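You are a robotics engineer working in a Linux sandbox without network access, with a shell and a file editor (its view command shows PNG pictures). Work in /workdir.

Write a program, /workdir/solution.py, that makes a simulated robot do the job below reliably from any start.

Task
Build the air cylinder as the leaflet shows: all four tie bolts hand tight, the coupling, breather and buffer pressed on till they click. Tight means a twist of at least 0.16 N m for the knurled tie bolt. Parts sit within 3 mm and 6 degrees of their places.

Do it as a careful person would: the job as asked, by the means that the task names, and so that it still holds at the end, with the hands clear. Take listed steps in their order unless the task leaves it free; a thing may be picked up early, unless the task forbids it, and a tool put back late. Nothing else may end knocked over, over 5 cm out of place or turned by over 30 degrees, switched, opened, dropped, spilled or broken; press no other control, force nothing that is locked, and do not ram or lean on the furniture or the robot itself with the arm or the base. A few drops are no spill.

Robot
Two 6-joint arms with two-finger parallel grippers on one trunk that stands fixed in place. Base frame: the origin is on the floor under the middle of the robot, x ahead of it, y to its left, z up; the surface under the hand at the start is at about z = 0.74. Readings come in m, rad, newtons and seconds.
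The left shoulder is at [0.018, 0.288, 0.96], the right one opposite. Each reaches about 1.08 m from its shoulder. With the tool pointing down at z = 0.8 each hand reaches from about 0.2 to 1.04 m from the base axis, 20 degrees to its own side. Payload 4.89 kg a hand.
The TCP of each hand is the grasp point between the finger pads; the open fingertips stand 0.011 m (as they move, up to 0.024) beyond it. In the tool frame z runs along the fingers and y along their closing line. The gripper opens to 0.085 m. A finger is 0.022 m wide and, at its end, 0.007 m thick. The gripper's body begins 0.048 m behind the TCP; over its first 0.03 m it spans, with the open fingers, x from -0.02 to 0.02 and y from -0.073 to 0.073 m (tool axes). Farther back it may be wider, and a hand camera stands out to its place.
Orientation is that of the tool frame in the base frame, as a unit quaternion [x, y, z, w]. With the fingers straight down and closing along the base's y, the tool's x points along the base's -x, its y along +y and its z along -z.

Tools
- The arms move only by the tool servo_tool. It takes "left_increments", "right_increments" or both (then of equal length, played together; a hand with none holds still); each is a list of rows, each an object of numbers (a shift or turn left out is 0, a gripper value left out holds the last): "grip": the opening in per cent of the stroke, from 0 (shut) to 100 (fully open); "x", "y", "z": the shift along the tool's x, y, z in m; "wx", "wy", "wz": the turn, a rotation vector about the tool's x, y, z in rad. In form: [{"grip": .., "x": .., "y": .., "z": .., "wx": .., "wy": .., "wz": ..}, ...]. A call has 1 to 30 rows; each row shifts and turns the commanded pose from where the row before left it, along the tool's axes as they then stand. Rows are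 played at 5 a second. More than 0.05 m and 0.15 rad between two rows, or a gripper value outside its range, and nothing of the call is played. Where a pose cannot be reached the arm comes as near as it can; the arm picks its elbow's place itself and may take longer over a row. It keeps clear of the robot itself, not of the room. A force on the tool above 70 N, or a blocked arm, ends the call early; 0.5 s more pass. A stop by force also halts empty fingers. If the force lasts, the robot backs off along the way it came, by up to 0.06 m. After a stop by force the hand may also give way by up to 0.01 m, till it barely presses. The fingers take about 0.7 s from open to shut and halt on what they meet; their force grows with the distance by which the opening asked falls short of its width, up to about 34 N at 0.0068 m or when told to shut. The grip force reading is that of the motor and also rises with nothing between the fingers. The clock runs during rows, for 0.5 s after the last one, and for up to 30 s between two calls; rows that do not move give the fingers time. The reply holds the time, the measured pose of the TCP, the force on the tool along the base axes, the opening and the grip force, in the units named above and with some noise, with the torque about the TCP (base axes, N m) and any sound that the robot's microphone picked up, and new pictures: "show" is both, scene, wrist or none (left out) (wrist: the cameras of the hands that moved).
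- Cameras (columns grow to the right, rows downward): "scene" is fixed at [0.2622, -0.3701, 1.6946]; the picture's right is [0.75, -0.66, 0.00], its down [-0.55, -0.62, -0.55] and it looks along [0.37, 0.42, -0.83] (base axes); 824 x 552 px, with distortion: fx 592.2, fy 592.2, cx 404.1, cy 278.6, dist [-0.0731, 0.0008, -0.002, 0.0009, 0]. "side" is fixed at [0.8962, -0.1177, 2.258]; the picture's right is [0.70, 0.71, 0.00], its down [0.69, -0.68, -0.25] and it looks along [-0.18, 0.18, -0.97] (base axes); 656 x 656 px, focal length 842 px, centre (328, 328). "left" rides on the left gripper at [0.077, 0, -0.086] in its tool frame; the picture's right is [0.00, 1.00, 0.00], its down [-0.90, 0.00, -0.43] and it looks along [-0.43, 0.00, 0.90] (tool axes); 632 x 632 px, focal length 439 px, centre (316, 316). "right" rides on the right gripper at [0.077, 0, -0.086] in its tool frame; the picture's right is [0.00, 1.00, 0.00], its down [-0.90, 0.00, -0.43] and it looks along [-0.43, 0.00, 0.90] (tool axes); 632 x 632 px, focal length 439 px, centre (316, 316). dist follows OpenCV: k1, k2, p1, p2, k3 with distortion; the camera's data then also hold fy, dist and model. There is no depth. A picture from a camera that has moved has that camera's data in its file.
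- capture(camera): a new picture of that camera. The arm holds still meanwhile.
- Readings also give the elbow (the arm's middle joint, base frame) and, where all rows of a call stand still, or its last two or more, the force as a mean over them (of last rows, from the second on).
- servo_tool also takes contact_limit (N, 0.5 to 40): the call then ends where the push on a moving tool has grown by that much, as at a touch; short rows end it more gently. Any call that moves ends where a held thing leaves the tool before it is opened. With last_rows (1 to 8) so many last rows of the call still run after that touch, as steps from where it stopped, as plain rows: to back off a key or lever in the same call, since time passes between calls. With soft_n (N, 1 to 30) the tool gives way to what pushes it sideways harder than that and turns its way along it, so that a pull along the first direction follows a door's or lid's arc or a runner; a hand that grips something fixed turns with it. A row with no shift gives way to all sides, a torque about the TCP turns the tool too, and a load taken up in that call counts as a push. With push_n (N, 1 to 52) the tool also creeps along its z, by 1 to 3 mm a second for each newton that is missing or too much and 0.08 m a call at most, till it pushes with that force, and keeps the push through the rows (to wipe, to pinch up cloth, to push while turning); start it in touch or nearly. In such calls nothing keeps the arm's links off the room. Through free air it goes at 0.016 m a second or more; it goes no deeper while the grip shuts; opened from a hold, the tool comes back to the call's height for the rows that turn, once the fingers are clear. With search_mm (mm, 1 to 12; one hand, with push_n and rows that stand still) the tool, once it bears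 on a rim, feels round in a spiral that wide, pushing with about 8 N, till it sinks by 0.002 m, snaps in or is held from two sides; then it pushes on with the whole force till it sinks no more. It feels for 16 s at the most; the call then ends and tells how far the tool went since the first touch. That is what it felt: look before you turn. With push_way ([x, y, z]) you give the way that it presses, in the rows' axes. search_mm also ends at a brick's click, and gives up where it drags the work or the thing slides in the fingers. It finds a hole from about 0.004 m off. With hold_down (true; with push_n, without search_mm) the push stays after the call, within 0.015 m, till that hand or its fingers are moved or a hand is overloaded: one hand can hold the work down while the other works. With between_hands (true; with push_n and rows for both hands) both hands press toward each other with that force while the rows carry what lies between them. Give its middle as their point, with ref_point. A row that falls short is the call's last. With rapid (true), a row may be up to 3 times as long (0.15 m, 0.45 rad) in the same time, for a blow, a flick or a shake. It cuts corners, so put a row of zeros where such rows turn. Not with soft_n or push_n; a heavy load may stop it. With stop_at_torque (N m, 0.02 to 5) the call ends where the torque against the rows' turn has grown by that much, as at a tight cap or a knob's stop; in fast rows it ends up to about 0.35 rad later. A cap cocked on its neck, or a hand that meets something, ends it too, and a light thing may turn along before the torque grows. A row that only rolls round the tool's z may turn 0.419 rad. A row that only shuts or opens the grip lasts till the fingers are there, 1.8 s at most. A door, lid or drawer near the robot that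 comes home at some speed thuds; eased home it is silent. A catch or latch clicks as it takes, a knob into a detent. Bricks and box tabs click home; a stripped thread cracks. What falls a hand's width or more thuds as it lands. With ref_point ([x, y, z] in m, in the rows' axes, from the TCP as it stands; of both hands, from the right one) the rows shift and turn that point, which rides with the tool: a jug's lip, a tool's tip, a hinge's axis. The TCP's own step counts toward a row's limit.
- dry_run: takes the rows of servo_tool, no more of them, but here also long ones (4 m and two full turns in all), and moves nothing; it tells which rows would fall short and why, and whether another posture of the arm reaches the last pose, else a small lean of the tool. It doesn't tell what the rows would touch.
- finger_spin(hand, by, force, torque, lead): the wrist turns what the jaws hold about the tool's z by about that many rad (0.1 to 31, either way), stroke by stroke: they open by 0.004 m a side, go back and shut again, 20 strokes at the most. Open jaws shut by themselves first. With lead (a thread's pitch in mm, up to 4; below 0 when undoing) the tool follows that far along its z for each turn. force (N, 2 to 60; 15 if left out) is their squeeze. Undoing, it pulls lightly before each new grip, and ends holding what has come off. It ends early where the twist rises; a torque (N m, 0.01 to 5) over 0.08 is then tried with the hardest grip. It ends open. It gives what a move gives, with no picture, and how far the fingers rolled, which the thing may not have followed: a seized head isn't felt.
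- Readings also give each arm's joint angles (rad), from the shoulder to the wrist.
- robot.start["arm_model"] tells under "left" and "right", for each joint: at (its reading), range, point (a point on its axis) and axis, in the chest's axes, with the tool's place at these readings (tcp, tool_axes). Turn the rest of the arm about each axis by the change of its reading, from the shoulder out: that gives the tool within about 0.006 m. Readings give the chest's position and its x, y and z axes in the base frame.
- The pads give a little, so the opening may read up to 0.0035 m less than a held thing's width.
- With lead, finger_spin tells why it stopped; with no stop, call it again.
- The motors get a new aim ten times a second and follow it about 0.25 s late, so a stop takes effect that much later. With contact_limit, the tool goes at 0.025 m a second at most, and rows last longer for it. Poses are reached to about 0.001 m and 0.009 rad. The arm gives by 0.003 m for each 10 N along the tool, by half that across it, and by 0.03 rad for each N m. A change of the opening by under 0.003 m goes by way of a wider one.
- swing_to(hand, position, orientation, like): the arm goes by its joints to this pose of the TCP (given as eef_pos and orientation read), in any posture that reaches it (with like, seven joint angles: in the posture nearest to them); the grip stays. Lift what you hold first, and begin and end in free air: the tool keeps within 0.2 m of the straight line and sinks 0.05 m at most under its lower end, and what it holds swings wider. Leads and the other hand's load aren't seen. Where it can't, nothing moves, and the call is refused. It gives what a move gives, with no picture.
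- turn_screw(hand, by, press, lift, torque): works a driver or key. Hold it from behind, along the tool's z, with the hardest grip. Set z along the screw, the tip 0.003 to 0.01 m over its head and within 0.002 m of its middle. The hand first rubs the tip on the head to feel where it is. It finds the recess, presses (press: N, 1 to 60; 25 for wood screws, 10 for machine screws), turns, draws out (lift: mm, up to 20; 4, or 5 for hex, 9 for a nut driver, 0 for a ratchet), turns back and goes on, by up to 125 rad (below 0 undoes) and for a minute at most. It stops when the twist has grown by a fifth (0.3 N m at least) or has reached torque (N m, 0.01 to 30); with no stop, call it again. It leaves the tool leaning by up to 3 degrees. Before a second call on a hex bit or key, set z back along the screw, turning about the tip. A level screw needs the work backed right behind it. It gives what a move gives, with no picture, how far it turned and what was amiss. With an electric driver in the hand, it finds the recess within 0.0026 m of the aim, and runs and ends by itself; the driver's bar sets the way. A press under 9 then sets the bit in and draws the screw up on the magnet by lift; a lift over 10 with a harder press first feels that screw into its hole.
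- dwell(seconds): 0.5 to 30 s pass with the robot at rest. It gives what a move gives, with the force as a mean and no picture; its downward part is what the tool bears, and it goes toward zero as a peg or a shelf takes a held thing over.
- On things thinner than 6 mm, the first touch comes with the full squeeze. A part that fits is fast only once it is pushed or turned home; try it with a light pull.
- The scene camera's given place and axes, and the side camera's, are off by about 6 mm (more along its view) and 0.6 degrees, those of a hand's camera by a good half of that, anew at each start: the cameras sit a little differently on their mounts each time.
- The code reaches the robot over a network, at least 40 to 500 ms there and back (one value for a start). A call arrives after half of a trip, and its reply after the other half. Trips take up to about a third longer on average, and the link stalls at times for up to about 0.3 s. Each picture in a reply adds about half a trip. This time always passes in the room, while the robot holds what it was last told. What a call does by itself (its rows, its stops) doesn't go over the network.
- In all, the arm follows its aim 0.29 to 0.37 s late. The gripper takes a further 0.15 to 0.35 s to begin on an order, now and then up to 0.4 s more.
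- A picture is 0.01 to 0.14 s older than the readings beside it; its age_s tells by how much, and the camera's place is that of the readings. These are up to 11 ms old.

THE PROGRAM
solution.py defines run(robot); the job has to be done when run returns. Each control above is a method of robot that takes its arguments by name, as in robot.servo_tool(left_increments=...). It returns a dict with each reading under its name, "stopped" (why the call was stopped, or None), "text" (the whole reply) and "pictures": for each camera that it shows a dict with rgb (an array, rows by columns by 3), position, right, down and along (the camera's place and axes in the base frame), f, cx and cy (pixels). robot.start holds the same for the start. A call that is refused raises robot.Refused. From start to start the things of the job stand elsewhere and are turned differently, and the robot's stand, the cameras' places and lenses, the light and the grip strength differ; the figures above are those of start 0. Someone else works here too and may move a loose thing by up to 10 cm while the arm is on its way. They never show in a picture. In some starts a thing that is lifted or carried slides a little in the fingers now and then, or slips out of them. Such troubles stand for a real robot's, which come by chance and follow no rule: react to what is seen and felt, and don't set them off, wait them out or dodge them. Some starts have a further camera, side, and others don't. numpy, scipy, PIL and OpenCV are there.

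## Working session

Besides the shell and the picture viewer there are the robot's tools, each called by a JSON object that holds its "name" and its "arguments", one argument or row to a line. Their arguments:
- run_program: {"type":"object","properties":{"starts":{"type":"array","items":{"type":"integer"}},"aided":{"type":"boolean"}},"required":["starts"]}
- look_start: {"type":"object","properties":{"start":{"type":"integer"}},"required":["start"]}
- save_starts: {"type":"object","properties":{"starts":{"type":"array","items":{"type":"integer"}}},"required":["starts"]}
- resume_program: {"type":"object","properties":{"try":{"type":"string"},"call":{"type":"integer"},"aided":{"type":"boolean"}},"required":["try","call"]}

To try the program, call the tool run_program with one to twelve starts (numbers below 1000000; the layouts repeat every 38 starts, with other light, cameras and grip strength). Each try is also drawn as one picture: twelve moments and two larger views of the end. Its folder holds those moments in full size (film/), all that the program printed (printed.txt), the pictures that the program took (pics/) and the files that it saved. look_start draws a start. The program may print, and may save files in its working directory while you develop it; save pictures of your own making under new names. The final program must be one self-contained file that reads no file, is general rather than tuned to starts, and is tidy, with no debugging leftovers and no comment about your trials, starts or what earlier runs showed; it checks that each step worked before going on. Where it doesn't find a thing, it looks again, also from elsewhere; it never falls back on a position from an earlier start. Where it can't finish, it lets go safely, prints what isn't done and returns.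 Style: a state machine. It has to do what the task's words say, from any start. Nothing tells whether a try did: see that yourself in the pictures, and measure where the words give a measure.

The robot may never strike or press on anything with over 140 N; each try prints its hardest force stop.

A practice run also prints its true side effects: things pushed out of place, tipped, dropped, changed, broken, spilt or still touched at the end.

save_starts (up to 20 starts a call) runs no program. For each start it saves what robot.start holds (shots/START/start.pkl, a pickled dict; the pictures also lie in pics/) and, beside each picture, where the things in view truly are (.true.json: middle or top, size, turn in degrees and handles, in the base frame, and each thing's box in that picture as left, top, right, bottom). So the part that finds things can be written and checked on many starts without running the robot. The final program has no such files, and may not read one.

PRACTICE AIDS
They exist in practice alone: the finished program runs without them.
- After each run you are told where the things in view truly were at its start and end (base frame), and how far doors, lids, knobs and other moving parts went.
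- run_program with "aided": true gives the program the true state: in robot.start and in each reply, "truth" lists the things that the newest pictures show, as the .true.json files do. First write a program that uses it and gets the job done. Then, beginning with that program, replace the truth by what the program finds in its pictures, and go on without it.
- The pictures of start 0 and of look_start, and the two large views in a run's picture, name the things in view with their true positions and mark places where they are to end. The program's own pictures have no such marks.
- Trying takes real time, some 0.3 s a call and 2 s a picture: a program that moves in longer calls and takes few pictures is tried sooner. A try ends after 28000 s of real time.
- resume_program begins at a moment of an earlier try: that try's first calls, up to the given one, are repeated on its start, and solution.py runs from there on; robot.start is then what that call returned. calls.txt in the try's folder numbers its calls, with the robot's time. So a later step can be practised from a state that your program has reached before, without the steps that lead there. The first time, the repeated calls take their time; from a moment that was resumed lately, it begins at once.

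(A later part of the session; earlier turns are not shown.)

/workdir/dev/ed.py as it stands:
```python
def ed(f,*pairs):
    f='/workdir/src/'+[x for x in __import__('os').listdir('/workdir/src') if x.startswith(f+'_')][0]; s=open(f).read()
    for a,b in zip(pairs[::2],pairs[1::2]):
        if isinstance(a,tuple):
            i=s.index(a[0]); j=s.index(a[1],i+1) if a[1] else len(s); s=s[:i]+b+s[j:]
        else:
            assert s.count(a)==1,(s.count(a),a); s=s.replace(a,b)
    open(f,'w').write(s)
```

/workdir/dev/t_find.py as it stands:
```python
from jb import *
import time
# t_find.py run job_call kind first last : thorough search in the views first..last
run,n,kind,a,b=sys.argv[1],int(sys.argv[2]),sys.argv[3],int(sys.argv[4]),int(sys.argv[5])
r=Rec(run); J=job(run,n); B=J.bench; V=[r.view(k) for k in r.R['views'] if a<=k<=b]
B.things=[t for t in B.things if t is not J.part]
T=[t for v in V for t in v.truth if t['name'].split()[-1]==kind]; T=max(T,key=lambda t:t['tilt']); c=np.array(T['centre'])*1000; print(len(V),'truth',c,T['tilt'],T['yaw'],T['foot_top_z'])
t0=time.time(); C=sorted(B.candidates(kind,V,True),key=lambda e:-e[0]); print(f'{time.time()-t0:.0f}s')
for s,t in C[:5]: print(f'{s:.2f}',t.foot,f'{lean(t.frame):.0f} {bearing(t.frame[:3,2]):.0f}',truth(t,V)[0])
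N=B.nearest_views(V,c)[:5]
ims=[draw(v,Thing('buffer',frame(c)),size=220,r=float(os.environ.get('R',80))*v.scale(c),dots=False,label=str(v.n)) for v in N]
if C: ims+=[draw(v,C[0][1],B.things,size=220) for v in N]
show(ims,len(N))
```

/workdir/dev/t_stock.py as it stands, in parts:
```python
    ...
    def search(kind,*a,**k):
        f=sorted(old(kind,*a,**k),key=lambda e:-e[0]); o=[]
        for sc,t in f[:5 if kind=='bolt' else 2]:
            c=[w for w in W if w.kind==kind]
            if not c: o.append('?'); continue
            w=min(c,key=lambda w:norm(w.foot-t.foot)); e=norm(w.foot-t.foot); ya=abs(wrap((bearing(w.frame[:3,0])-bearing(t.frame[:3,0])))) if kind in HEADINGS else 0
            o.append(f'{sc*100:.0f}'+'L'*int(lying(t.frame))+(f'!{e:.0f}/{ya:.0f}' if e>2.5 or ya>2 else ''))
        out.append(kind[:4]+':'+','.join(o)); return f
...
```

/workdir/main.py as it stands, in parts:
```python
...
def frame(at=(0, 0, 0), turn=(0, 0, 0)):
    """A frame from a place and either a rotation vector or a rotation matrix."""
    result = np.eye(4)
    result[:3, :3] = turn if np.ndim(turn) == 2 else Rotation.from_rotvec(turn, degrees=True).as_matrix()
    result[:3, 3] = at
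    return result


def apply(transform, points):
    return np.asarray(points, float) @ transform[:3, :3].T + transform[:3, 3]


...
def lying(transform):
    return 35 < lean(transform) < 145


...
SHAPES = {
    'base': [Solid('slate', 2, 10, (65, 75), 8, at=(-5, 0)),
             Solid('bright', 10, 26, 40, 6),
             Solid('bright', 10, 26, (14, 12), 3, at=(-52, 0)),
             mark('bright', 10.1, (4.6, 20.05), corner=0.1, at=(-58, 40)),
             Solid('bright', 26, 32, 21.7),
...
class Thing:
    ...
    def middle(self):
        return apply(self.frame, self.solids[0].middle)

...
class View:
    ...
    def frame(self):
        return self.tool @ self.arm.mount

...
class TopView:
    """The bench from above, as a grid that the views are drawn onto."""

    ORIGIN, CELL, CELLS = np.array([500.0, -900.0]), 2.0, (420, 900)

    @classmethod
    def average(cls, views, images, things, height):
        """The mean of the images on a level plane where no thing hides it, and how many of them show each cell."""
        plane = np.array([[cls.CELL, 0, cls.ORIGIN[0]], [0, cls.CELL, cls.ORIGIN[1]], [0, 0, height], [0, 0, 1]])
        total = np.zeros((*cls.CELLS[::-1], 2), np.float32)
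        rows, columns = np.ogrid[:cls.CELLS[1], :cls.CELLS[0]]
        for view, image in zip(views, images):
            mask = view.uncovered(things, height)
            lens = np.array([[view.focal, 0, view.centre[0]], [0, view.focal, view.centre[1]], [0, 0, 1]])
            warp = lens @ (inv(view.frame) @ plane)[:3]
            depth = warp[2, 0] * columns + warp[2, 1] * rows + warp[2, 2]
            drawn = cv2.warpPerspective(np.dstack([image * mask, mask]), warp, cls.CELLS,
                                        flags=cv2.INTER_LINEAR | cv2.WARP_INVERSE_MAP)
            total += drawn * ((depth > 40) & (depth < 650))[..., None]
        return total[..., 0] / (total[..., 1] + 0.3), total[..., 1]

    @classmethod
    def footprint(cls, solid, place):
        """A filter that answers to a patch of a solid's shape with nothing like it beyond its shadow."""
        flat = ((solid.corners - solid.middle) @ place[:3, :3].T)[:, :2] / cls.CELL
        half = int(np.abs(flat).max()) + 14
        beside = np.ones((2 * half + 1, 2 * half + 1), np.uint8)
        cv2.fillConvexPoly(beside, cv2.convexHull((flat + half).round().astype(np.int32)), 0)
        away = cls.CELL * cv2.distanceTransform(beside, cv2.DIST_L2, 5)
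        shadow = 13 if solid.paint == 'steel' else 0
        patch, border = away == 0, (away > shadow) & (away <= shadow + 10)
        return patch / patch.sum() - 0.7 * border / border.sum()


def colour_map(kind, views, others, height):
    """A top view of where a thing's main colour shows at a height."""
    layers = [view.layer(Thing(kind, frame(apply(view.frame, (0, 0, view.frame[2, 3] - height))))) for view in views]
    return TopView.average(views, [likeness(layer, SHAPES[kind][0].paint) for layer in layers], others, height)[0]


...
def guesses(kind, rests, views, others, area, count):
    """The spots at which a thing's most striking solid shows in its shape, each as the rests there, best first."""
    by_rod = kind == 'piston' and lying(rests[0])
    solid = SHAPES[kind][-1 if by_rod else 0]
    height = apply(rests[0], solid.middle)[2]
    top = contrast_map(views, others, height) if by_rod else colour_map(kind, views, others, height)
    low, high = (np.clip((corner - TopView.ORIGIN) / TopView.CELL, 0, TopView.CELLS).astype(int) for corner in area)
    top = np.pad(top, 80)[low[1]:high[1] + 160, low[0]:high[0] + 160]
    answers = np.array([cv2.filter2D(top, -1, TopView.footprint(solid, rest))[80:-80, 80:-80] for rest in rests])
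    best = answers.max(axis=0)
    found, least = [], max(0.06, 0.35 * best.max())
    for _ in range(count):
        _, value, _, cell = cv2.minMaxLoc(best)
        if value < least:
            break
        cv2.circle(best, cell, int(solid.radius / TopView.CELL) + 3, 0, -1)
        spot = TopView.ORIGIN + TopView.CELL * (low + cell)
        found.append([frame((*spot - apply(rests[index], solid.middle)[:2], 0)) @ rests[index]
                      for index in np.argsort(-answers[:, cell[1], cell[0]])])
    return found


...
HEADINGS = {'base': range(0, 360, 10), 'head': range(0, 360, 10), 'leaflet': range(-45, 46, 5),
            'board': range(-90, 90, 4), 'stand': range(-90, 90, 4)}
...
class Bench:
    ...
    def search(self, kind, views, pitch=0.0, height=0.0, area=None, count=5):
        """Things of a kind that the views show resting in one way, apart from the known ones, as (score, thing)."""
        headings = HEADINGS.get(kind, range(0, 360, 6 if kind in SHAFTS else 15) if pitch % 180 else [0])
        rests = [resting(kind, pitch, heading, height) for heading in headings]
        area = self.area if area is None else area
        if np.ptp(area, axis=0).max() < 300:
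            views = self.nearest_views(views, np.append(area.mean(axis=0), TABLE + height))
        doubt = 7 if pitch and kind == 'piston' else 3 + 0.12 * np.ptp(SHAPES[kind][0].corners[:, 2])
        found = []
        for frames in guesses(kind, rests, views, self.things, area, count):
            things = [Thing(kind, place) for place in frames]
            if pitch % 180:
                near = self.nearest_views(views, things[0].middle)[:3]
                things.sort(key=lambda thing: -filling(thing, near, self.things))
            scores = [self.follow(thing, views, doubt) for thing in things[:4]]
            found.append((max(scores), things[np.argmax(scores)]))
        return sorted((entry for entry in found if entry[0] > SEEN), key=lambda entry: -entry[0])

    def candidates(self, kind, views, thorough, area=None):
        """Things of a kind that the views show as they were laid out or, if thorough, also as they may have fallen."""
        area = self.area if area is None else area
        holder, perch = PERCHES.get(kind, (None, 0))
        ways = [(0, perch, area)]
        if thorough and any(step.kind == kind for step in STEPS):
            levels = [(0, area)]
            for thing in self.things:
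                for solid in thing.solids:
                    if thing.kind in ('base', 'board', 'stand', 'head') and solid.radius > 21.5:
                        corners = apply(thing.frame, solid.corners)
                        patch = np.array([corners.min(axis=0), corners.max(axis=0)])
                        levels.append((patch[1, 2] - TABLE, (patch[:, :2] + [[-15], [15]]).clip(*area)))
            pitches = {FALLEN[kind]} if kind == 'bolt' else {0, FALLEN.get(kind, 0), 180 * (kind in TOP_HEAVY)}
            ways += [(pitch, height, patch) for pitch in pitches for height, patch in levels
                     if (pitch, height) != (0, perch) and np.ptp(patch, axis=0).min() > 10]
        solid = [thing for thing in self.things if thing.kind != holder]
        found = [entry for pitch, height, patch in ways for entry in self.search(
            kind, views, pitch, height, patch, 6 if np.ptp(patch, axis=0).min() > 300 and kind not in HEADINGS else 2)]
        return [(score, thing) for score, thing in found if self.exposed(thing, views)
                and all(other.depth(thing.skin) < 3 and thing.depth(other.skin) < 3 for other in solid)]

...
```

View /workdir/tmp/m.png

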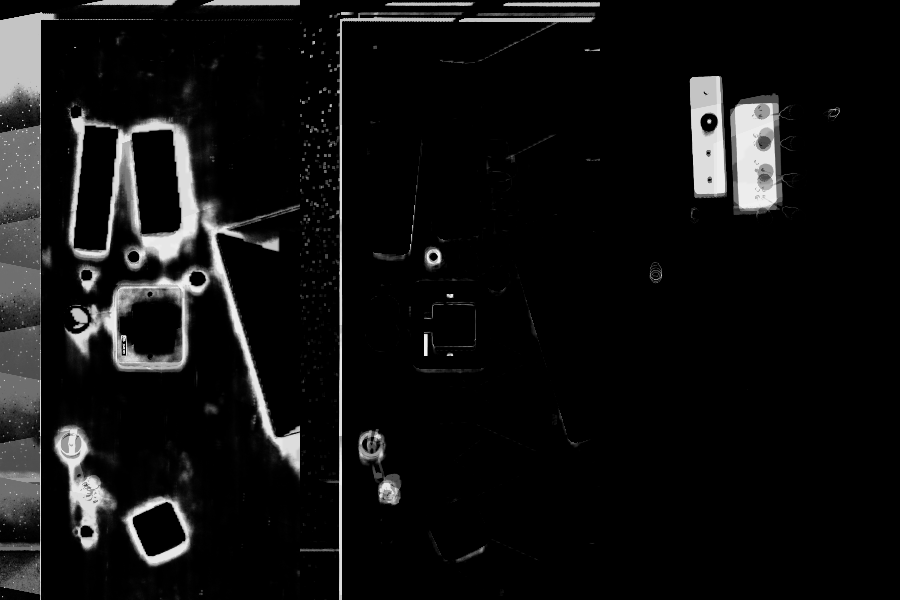

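```bash
cd /workdir/dev && cat > e_tmp.py <<'EOF'
from ed import ed
ed('c',"    by_rod = kind == 'piston' and lying(rests[0])\n    solid = SHAPES[kind][-1 if by_rod else 0]\n","    solid = SHAPES[kind][-1 if kind == 'piston' and lying(rests[0]) else 0]\n",
"if by_rod else colour_map","if kind == 'piston' else colour_map",
("    @classmethod\n    def footprint","def colour_map"),
'''    @classmethod
    def shape(cls, solid, place):
        """A solid's outline from above, in cells from its middle."""
        flat = ((solid.corners - solid.middle) @ place[:3, :3].T)[:, :2] / cls.CELL
        return cv2.convexHull(flat.round().astype(np.int32))

    @classmethod
    def footprint(cls, solid, place):
        """A filter that answers to a patch of a solid's shape with nothing like it beside."""
        shape = cls.shape(solid, place)
        half = int(np.abs(shape).max()) + 10
        beside = np.ones((2 * half + 1, 2 * half + 1), np.uint8)
        cv2.fillConvexPoly(beside, shape + half, 0)
        away = cls.CELL * cv2.distanceTransform(beside, cv2.DIST_L2, 5)
        fringe = 5 if solid.paint == 'steel' else 0
        patch, border = away <= fringe / 2, (away > fringe) & (away <= fringe + 10)
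        return patch / patch.sum() - 0.7 * border / border.sum()


''',
("        cv2.circle(best, cell","    return found"),
'''        ranked = [rests[index] for index in np.argsort(-answers[:, cell[1], cell[0]])]
        shape = TopView.shape(solid, ranked[0]) + np.int32(cell)
        cv2.polylines(cv2.fillConvexPoly(best, shape, 0), [shape], True, 0, 10)
        spot = TopView.ORIGIN + TopView.CELL * (low + cell)
        found.append([frame((*spot - apply(rest, solid.middle)[:2], 0)) @ rest for rest in ranked])
''')
ed('e',("        found = [entry for pitch, height, patch","        return [(score, thing) for score"),
'''        found = []
        for pitch, height, patch in ways:
            count = 2 if np.ptp(patch, axis=0).min() < 300 else 3 if kind in HEADINGS else 6
            found += self.search(kind, views, pitch, height, patch, count)
''')
EOF
python e_tmp.py; cd ..; timeout 400 python dev/t_stock.py 0; cd dev; python t_find.py 020_start7 273 piston 240 273 &  python t_find.py 020_start7 273 piston 274 306; wait
```

```text
0 leaf:63 stan:71,31!113/12 boar:70,26!137/0 ring:74 head:71 barr:66,63 tube:55 coup:47 bolt:65,60,59,55 bush:73 brea:38 pist:39 buff:69,28!510/0 spri:43 16+0s
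1 leaf:63 stan:68 boar:69,25!128/0 ring:71 head:78 barr:68,62 tube:72 coup:54 bolt:58,58,56,55 bush:74 brea:41 pist:53 buff:75 spri:89 15+0s
2 leaf:58 stan:70 boar:64 ring:66 head:74 barr:76,76 tube:70 coup:49 bolt:65,63,60,51 bush:66 brea:47 pist:48 buff:72 spri:75 16+0s
3 leaf:60 stan:73,29!138/15 boar:74 ring:73 head:78 barr:67,67 tube:76 coup:53 bolt:67,65,64,60 bush:77 brea:48 pist:48 buff:74 spri:74 16+0s
7 leaf:63 stan:70,35!87/1 boar:69 ring:72 head:80 barr:82,82 tube:70 coup:50 bolt:59,59,59,55 bush:77 brea:49 pist:54 buff:64 spri:83 13+0s
9 leaf:64!3/0 stan:77,37!97/1 boar:73 ring:73 head:74 barr:77,77 tube:58 coup:45 bolt:68,67,65,63 bush:76 brea:44 pist:51 buff:77,30!523/0 spri:57 15+0s
10 leaf:59 stan:65,26!119/13 boar:70,26!123/0 ring:66 head:71 barr:61,61 tube:60 coup:46 bolt:66,60,60,58 bush:69 brea:47 pist:54 buff:64 spri:66 16+0s
13 leaf:51 stan:55,29!126/3 boar:67 ring:60 head:80 barr:71,68 tube:70 coup:56 bolt:53,49,46,45 bush:57 brea:47 pist:58 buff:85 spri:81 13+0s
16 leaf:? stan:64,30!151/9 boar:67,29!129/0 ring:73 head:74 barr:68,68 tube:61 coup:49 bolt:55,54,51,50 bush:65 brea:41 pist:51 buff:66 spri:70 16+0s
19 leaf:60!3/0 stan:72,27!105/4 boar:65 ring:68 head:67 barr:59,58 tube:62 coup:48 bolt:66,61,61,58 bush:71 brea:49 pist: buff:59 spri:70,70 17+0s
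24 leaf:51 stan:60 boar:64 ring:62 head:81 barr:70 tube:77 coup:46 bolt:54,51,50,50 bush:59 brea:39 pist:53 buff:65 spri:81 17+0s
27 leaf:60 stan:70,27!111/5 boar:67 ring:69 head:70 barr:62,55 tube:63 coup:49 bolt:61,61,58,57 bush:71 brea:40 pist: buff:62 spri:41 16+0s
12 truth [695. 164. 754.] 99 -143.0 [0.716, 0.793]
45s
0.50 [719.1 111.3 763.2] 99 115 [ 7.4 -4.3  8.2]
12 truth [695. 164. 754.] 99 -143.0 [0.716, 0.793]
48s
0.50 [719.  111.7 763.4] 99 115 [ 7.3 -3.8  8.4]
```

```bash
cd /workdir && ls && wc -l src/*.py && cat src/a_geometry.py src/b_models.py
```

```text
__pycache__
dev
lg
main.py
mk
pics
runs
shots
solution.py
src
start0
tmp
  100 src/a_geometry.py
  215 src/b_models.py
  387 src/c_vision.py
  192 src/d_arm.py
  432 src/e_bench.py
  453 src/f_job.py
 1779 total
"""Builds the air cylinder with two arms and their hand cameras.

Lengths are in mm and angles in degrees. A frame is a 4 x 4 matrix. A hand's pose is
(x, y, z, azimuth, tilt, roll): with all angles zero the fingers point down and the camera
is on the robot's side; tilt turns about the closing line and takes the camera under the hand.
"""
import functools
import itertools
from collections import Counter
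from dataclasses import dataclass, replace

import cv2
import numpy as np
from numpy.linalg import inv, norm
from scipy.ndimage import maximum_filter1d
from scipy.optimize import least_squares
from scipy.spatial import ConvexHull, cKDTree
from scipy.spatial.transform import Rotation

TABLE = 740.0
UP = np.array([0.0, 0.0, 1.0])
FINGERS_DOWN = np.diag([-1.0, 1.0, -1.0])
STROKE = 85.0


class Trouble(Exception):
    """A step did not work out."""


class Slip(Trouble):
    """A part left the fingers."""


# ---------------------------------------------------------------- frames

def frame(at=(0, 0, 0), turn=(0, 0, 0)):
    """A frame from a place and either a rotation vector or a rotation matrix."""
    result = np.eye(4)
    result[:3, :3] = turn if np.ndim(turn) == 2 else Rotation.from_rotvec(turn, degrees=True).as_matrix()
    result[:3, 3] = at
    return result


def apply(transform, points):
    return np.asarray(points, float) @ transform[:3, :3].T + transform[:3, 3]


def wrap(angle):
    return (angle + 180.0) % 360.0 - 180.0


def bearing(vector):
    return np.degrees(np.arctan2(vector[..., 1], vector[..., 0]))


def lean(transform):
    """The angle between a frame's z axis and the vertical."""
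    return np.degrees(np.arccos(np.clip(transform[2, 2], -1, 1)))


def lying(transform):
    return 35 < lean(transform) < 145


def inverted(transform):
    return lean(transform) >= 145


def aligning(vector, onto):
    """The smallest rotation matrix that turns one direction onto another."""
    return Rotation.align_vectors([onto], [vector])[0].as_matrix()


def tool_frame(poses):
    """The frame of a hand's pose, or the frames of an array of poses."""
    poses = np.asarray(poses, float)
    turns = Rotation.from_euler('ZYX', poses.reshape(-1, 6)[:, 3:] * (1, -1, 1), degrees=True)
    frames = np.zeros((*poses.shape[:-1], 4, 4))
    frames[..., :3, :3] = (turns.as_matrix() @ FINGERS_DOWN).reshape(*poses.shape[:-1], 3, 3)
    frames[..., :3, 3] = poses[..., :3]
    frames[..., 3, 3] = 1
    return frames


def tool_pose(transform, near_azimuth):
    """The hand's pose for a frame, with the azimuth nearest to the given one."""
    azimuth, pitch, roll = Rotation.from_matrix(transform[:3, :3] @ FINGERS_DOWN).as_euler('ZYX', degrees=True)
    return np.array([*transform[:3, 3], near_azimuth + wrap(azimuth - near_azimuth), -pitch, roll])


def lattice(low, high, spacing):
    """Points that fill a box, less than a spacing apart."""
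    lines = [np.linspace(a, b, int((b - a) / spacing) + 2) for a, b in zip(low, high)]
    return np.array(np.meshgrid(*lines)).reshape(len(lines), -1).T


def raised(pose, height):
    return pose + np.array([0, 0, height, 0, 0, 0])


# ---------------------------------------------------------------- shapes and colours

# Ranges of hue, saturation and brightness, with the table top as white.
PAINTS = {
    'any': ((0, 360), (0, 1), (0, 9)),
    'black': ((0, 360), (0, 0.4), (0, 0.28)),
    'slate': ((0, 360), (0, 0.2), (0.2, 0.5)),
    'steel': ((0, 360), (0, 0.12), (0.45, 0.85)),
    'polished': ((0, 360), (0, 0.38), (0.3, 0.8)),
    'bright': ((0, 360), (0, 0.14), (0.55, 9)),
    'table': ((0, 360), (0, 0.14), (0.76, 9)),
    'coil': ((340, 380), (0.11, 1), (0.2, 9)),
    'red': ((352, 368), (0.5, 1), (0.15, 9)),
    'orange': ((15, 25), (0.75, 1), (0.4, 9)),
    'bronze': ((23, 33), (0.61, 1), (0.25, 9)),
    'wood': ((27, 36), (0.35, 0.57), (0.3, 9)),
    'brass': ((38, 49), (0.55, 1), (0.25, 9)),
    'green': ((118, 142), (0.4, 1), (0.2, 9)),
    'glass': ((185, 212), (0.16, 0.5), (0.3, 9)),
    'blue': ((225, 238), (0.62, 1), (0.2, 9)),
}


class Solid:
    """A convex prism from z0 to z1 whose section is a circle or a rectangle with rounded corners."""

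    SIDES = 24

    def __init__(self, paint, z0, z1, half, corner=None, at=(0, 0), taper=0.0, bevel=0.4, bore=0.0, turn=(0, 0, 0)):
        self.paint, self.bore = paint, bore
        half = np.broadcast_to(half, 2)
        corner = half.min() if corner is None else corner
        bevel = min(bevel, (z1 - z0) / 3, corner / 2)
        angles = (np.arange(self.SIDES) + 0.5) * 2 * np.pi / self.SIDES
        ways = np.column_stack([np.cos(angles), np.sin(angles)]) / np.cos(np.pi / self.SIDES)

        def rim(z, inset):
            flat = at + np.sign(ways) * (half - corner) + ways * (corner - inset)
            return apply(frame(turn=turn), np.column_stack([flat, np.full(self.SIDES, z)]))

        self.corners = np.vstack([rim(z0, bevel), rim(z0 + bevel, 0), rim(z1 - bevel, taper), rim(z1, taper + bevel)])
        self.planes = np.unique(ConvexHull(np.vstack([rim(z0, 0), rim(z1, taper)])).equations.round(5), axis=0)
        self.middle = self.corners.mean(axis=0)
        self.radius = norm(self.corners - self.middle, axis=1).max()

        grid = lattice((*-half, z0), (*half, z1), 5 if self.radius < 70 else 10)
        grid = grid[(np.abs(grid[:, :2]) == half).any(axis=1) | (grid[:, 2] == z1)]
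        core = grid[:, :2].clip(corner - half, half - corner)
        bulge = grid[:, :2] - core
        grid[:, :2] = at + core + bulge * corner / np.maximum(norm(bulge, axis=1, keepdims=True), corner)
        self.skin = apply(frame(turn=turn), grid)

    def hit(self, origin, rays):
        """The distance along each unit ray at which it meets the solid; infinite for a miss."""
        distance = np.full(len(rays), np.inf)
        offset = self.middle - origin
        near = offset @ offset - (rays @ offset) ** 2 < self.radius ** 2
        if near.any():
            slope = rays[near] @ self.planes[:, :3].T + 1e-12
            cut = -(self.planes[:, :3] @ origin + self.planes[:, 3]) / slope
            enter = np.where(slope < 0, cut, -np.inf).max(axis=1)
            leave = np.where(slope > 0, cut, np.inf).min(axis=1)
            hollow = norm((origin + enter[:, None] * rays[near])[:, :2], axis=1) < self.bore
            distance[near] = np.where((enter > 0) & (enter < leave), np.where(hollow, leave, enter), np.inf)
        return distance


def mark(paint, z, half, **options):
    """A hole or a printed patch on a face."""
    return Solid(paint, z, z + 0.05, half, **options)


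BOLT_HOLES = ((30, 30), (-30, -30), (30, -30), (-30, 30))
PORT, VENT = (-54, 0), (-31, 0)
LEANING = (0, -60, 0)

# Each shape stands on z = 0 and begins with its most striking solid.
SHAPES = {
    'base': [Solid('slate', 2, 10, (65, 75), 8, at=(-5, 0)),
             Solid('bright', 10, 26, 40, 6),
             Solid('bright', 10, 26, (14, 12), 3, at=(-52, 0)),
             mark('bright', 10.1, (4.6, 20.05), corner=0.1, at=(-58, 40)),
             Solid('bright', 26, 32, 21.7),
             Solid('bright', 32, 36, 4.5)],
    'ring': [Solid('orange', 0, 5, 16), mark('any', 5, 5)],
    'coupling': [Solid('green', 31.5, 36, 6.9), Solid('steel', 18, 31.5, 7.4), Solid('brass', 10, 18, 8.7),
                 Solid('brass', 0, 10, 3.8), mark('any', 36, 3.3)],
    'barrel': [Solid('glass', 0, 85, 25, bore=22)],
    'piston': [Solid('steel', 9.5, 14, 21.6), Solid('black', 4.5, 9.5, 21.7), Solid('steel', 0, 4.5, 21.6),
               Solid('steel', 14, 116, 5.9, bevel=1)],
    'tube': [Solid('red', 0, 22, 9.3), mark('any', 22, 6.4)],
    'spring': [Solid('coil', 0, 53.5, 14.6, bevel=1)],
    'head': [Solid('blue', 6, 18, 40, 6), Solid('blue', 18, 30, 19), Solid('blue', 0, 6, 21.7),
             mark('any', 30, 9.5), mark('any', 18, 4.5, at=VENT), *(mark('any', 18, 4, at=at) for at in BOLT_HOLES)],
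    'vent': [mark('any', 18, 4.5, at=VENT)],
    'bush': [Solid('bronze', 12, 17, 12.5), Solid('bronze', 0, 12, 8.7), mark('any', 17, 6.4)],
    'bolt': [Solid('brass', 114, 128, 10.9, bevel=1.2), Solid('brass', 102, 114, 6.1, bevel=0.7),
             Solid('polished', 0, 102, 2.8)],
    'breather': [Solid('bronze', 16, 23, 7.4), Solid('bronze', 23, 31, 7.4, taper=2.6),
                 Solid('brass', 10, 16, 8.7), Solid('brass', 0, 10, 3.8)],
    'buffer': [Solid('black', 0, 16, 11, bevel=1)],
    'board': [Solid('wood', 0, 18, (30, 120), 3)],
    'stand': [Solid('wood', 0, 50, (35, 100), 3)],
    'leaflet': [mark('blue', 0.2, 21.3, corner=3, at=(53, -151.5), turn=LEANING),
                mark('slate', 0.1, (34.3, 39.5), corner=4, at=(50.5, -151.5), turn=LEANING),
                Solid('any', -4, 0, (152.5, 211), 0.5, at=(152.5, 0), turn=LEANING),
                Solid('any', 0, 3, (95, 211), 0.5, at=(98, 0))],
}


class Thing:
    """A shape at a place."""

    def __init__(self, kind, place, solids=None):
        self.kind, self.frame = kind, place
        self.solids = solids or SHAPES[kind]

    @property
    def foot(self):
        return self.frame[:3, 3]

    @property
    def middle(self):
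        return apply(self.frame, self.solids[0].middle)

    @property
    def corners(self):
        return apply(self.frame, np.vstack([solid.corners for solid in self.solids]))

    @property
    def top(self):
        return self.corners[:, 2].max()

    @property
    def bottom(self):
        return self.corners[:, 2].min()

    @property
    def skin(self):
        return apply(self.frame, np.vstack([solid.skin for solid in self.solids]))

    def turn_over(self):
        length = max(solid.corners[:, 2].max() for solid in self.solids)
        self.frame = self.frame @ frame(length * UP, (0, 180, 0))

    def depth(self, points):
        """How deep the deepest of some points lies inside the thing."""
        local = apply(inv(self.frame), points[norm(points - self.middle, axis=1) < 130])
        return max(-(local @ solid.planes[:, :3].T + solid.planes[:, 3]).max(axis=1).min(initial=0)
                   for solid in self.solids)


def fingertip(gap):
    """How far the fingertips stand beyond the TCP."""
    return float(np.interp(gap, (0, 21, 35, 51, 70, 85), (24, 24.1, 23.2, 20.8, 16, 11)))


def lowest_tip(pose, gap):
    """The height of the fingertips' lowest corner."""
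    tilt = np.radians(pose[4])
    return pose[2] - fingertip(gap) * np.cos(tilt) - 11 * abs(np.sin(tilt))


def hand_boxes(gap):
    """The hand as boxes in the tool frame: their low and high corners."""
    side, tip = gap / 2, fingertip(gap)
    finger = [((-11, side, tip - 38), (11, side + 7.5, tip)),
              ((-8, side + 7, tip - 40), (8, side + 13.5, tip - 6)),
              ((-15, side, tip - 50), (15, side + 18, tip - 36)),
              ((-20, side, tip - 66), (20, side + 27, tip - 44)),
              ((-20, 0, -102), (20, max(65, side + 33), tip - 58))]
    mirrored = [((low[0], -high[1], low[2]), (high[0], -low[1], high[2])) for low, high in finger]
    body = [((-57, -40, -125), (40, 40, -80)), ((30, -22, -120), (102, 22, -78)), ((-60, -60, -300), (60, 60, -125))]
    return np.array(finger + mirrored + body, float)


def hand_thing(tool, gap):
    solids = [Solid('black', low[2], high[2], (high - low)[:2] / 2, 0.1, at=(high + low)[:2] / 2)
              for low, high in hand_boxes(gap)]
    return Thing('hand', tool, solids)


# ---------------------------------------------------------------- the leaflet's steps

@dataclass(frozen=True)
class Step:
    """Fitting one part. Heights on the cylinder count from the table."""

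    kind: str
    width: float            # between the fingers
    hold: float             # height of the fingertips over the part's foot
    waist: float            # the same for picking it up when it has fallen over
    seat: float             # height of the part's foot in its place
    gates: tuple            # the heights at which it has to find a hole or a pin, each with whose that is
    at: tuple = (0, 0)
    floor: float = 0.0      # the fingertips stay above this height
    clicks: bool = False


OVER_ROD = (153, 'piston')
BOLTS = tuple(Step('bolt', 22, 115, 106, 25, ((123, 'head'), (26, 'base')), at) for at in BOLT_HOLES)
STEPS = (
    Step('coupling', 14.8, 19, 14.5, 15, ((26, 'base'),), PORT, clicks=True),
    Step('ring', 32, -0.7, 0.8, 32, ((36, 'base'),), floor=32.5),
    Step('barrel', 50, 58, 35, 26, ((35, 'base'),)),
    Step('piston', 11.8, 90, 45, 37, ((111, 'barrel'),)),
    Step('tube', 18.6, 10, 2, 51, (OVER_ROD,), floor=112.5),
    Step('spring', 30, 41, 20, 51, (OVER_ROD,), floor=112.5),
    Step('head', 38, 19.5, 19.5, 105, (OVER_ROD, (111, 'barrel'))),
    Step('bush', 25, 11, 4, 123, (OVER_ROD,), floor=135.7),
    *BOLTS,
    Step('breather', 14.8, 17, 11.5, 112, ((123, 'head'),), VENT, floor=135.7, clicks=True),
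    Step('buffer', 22, 6, 1.5, 144, (OVER_ROD,), clicks=True),
)
```

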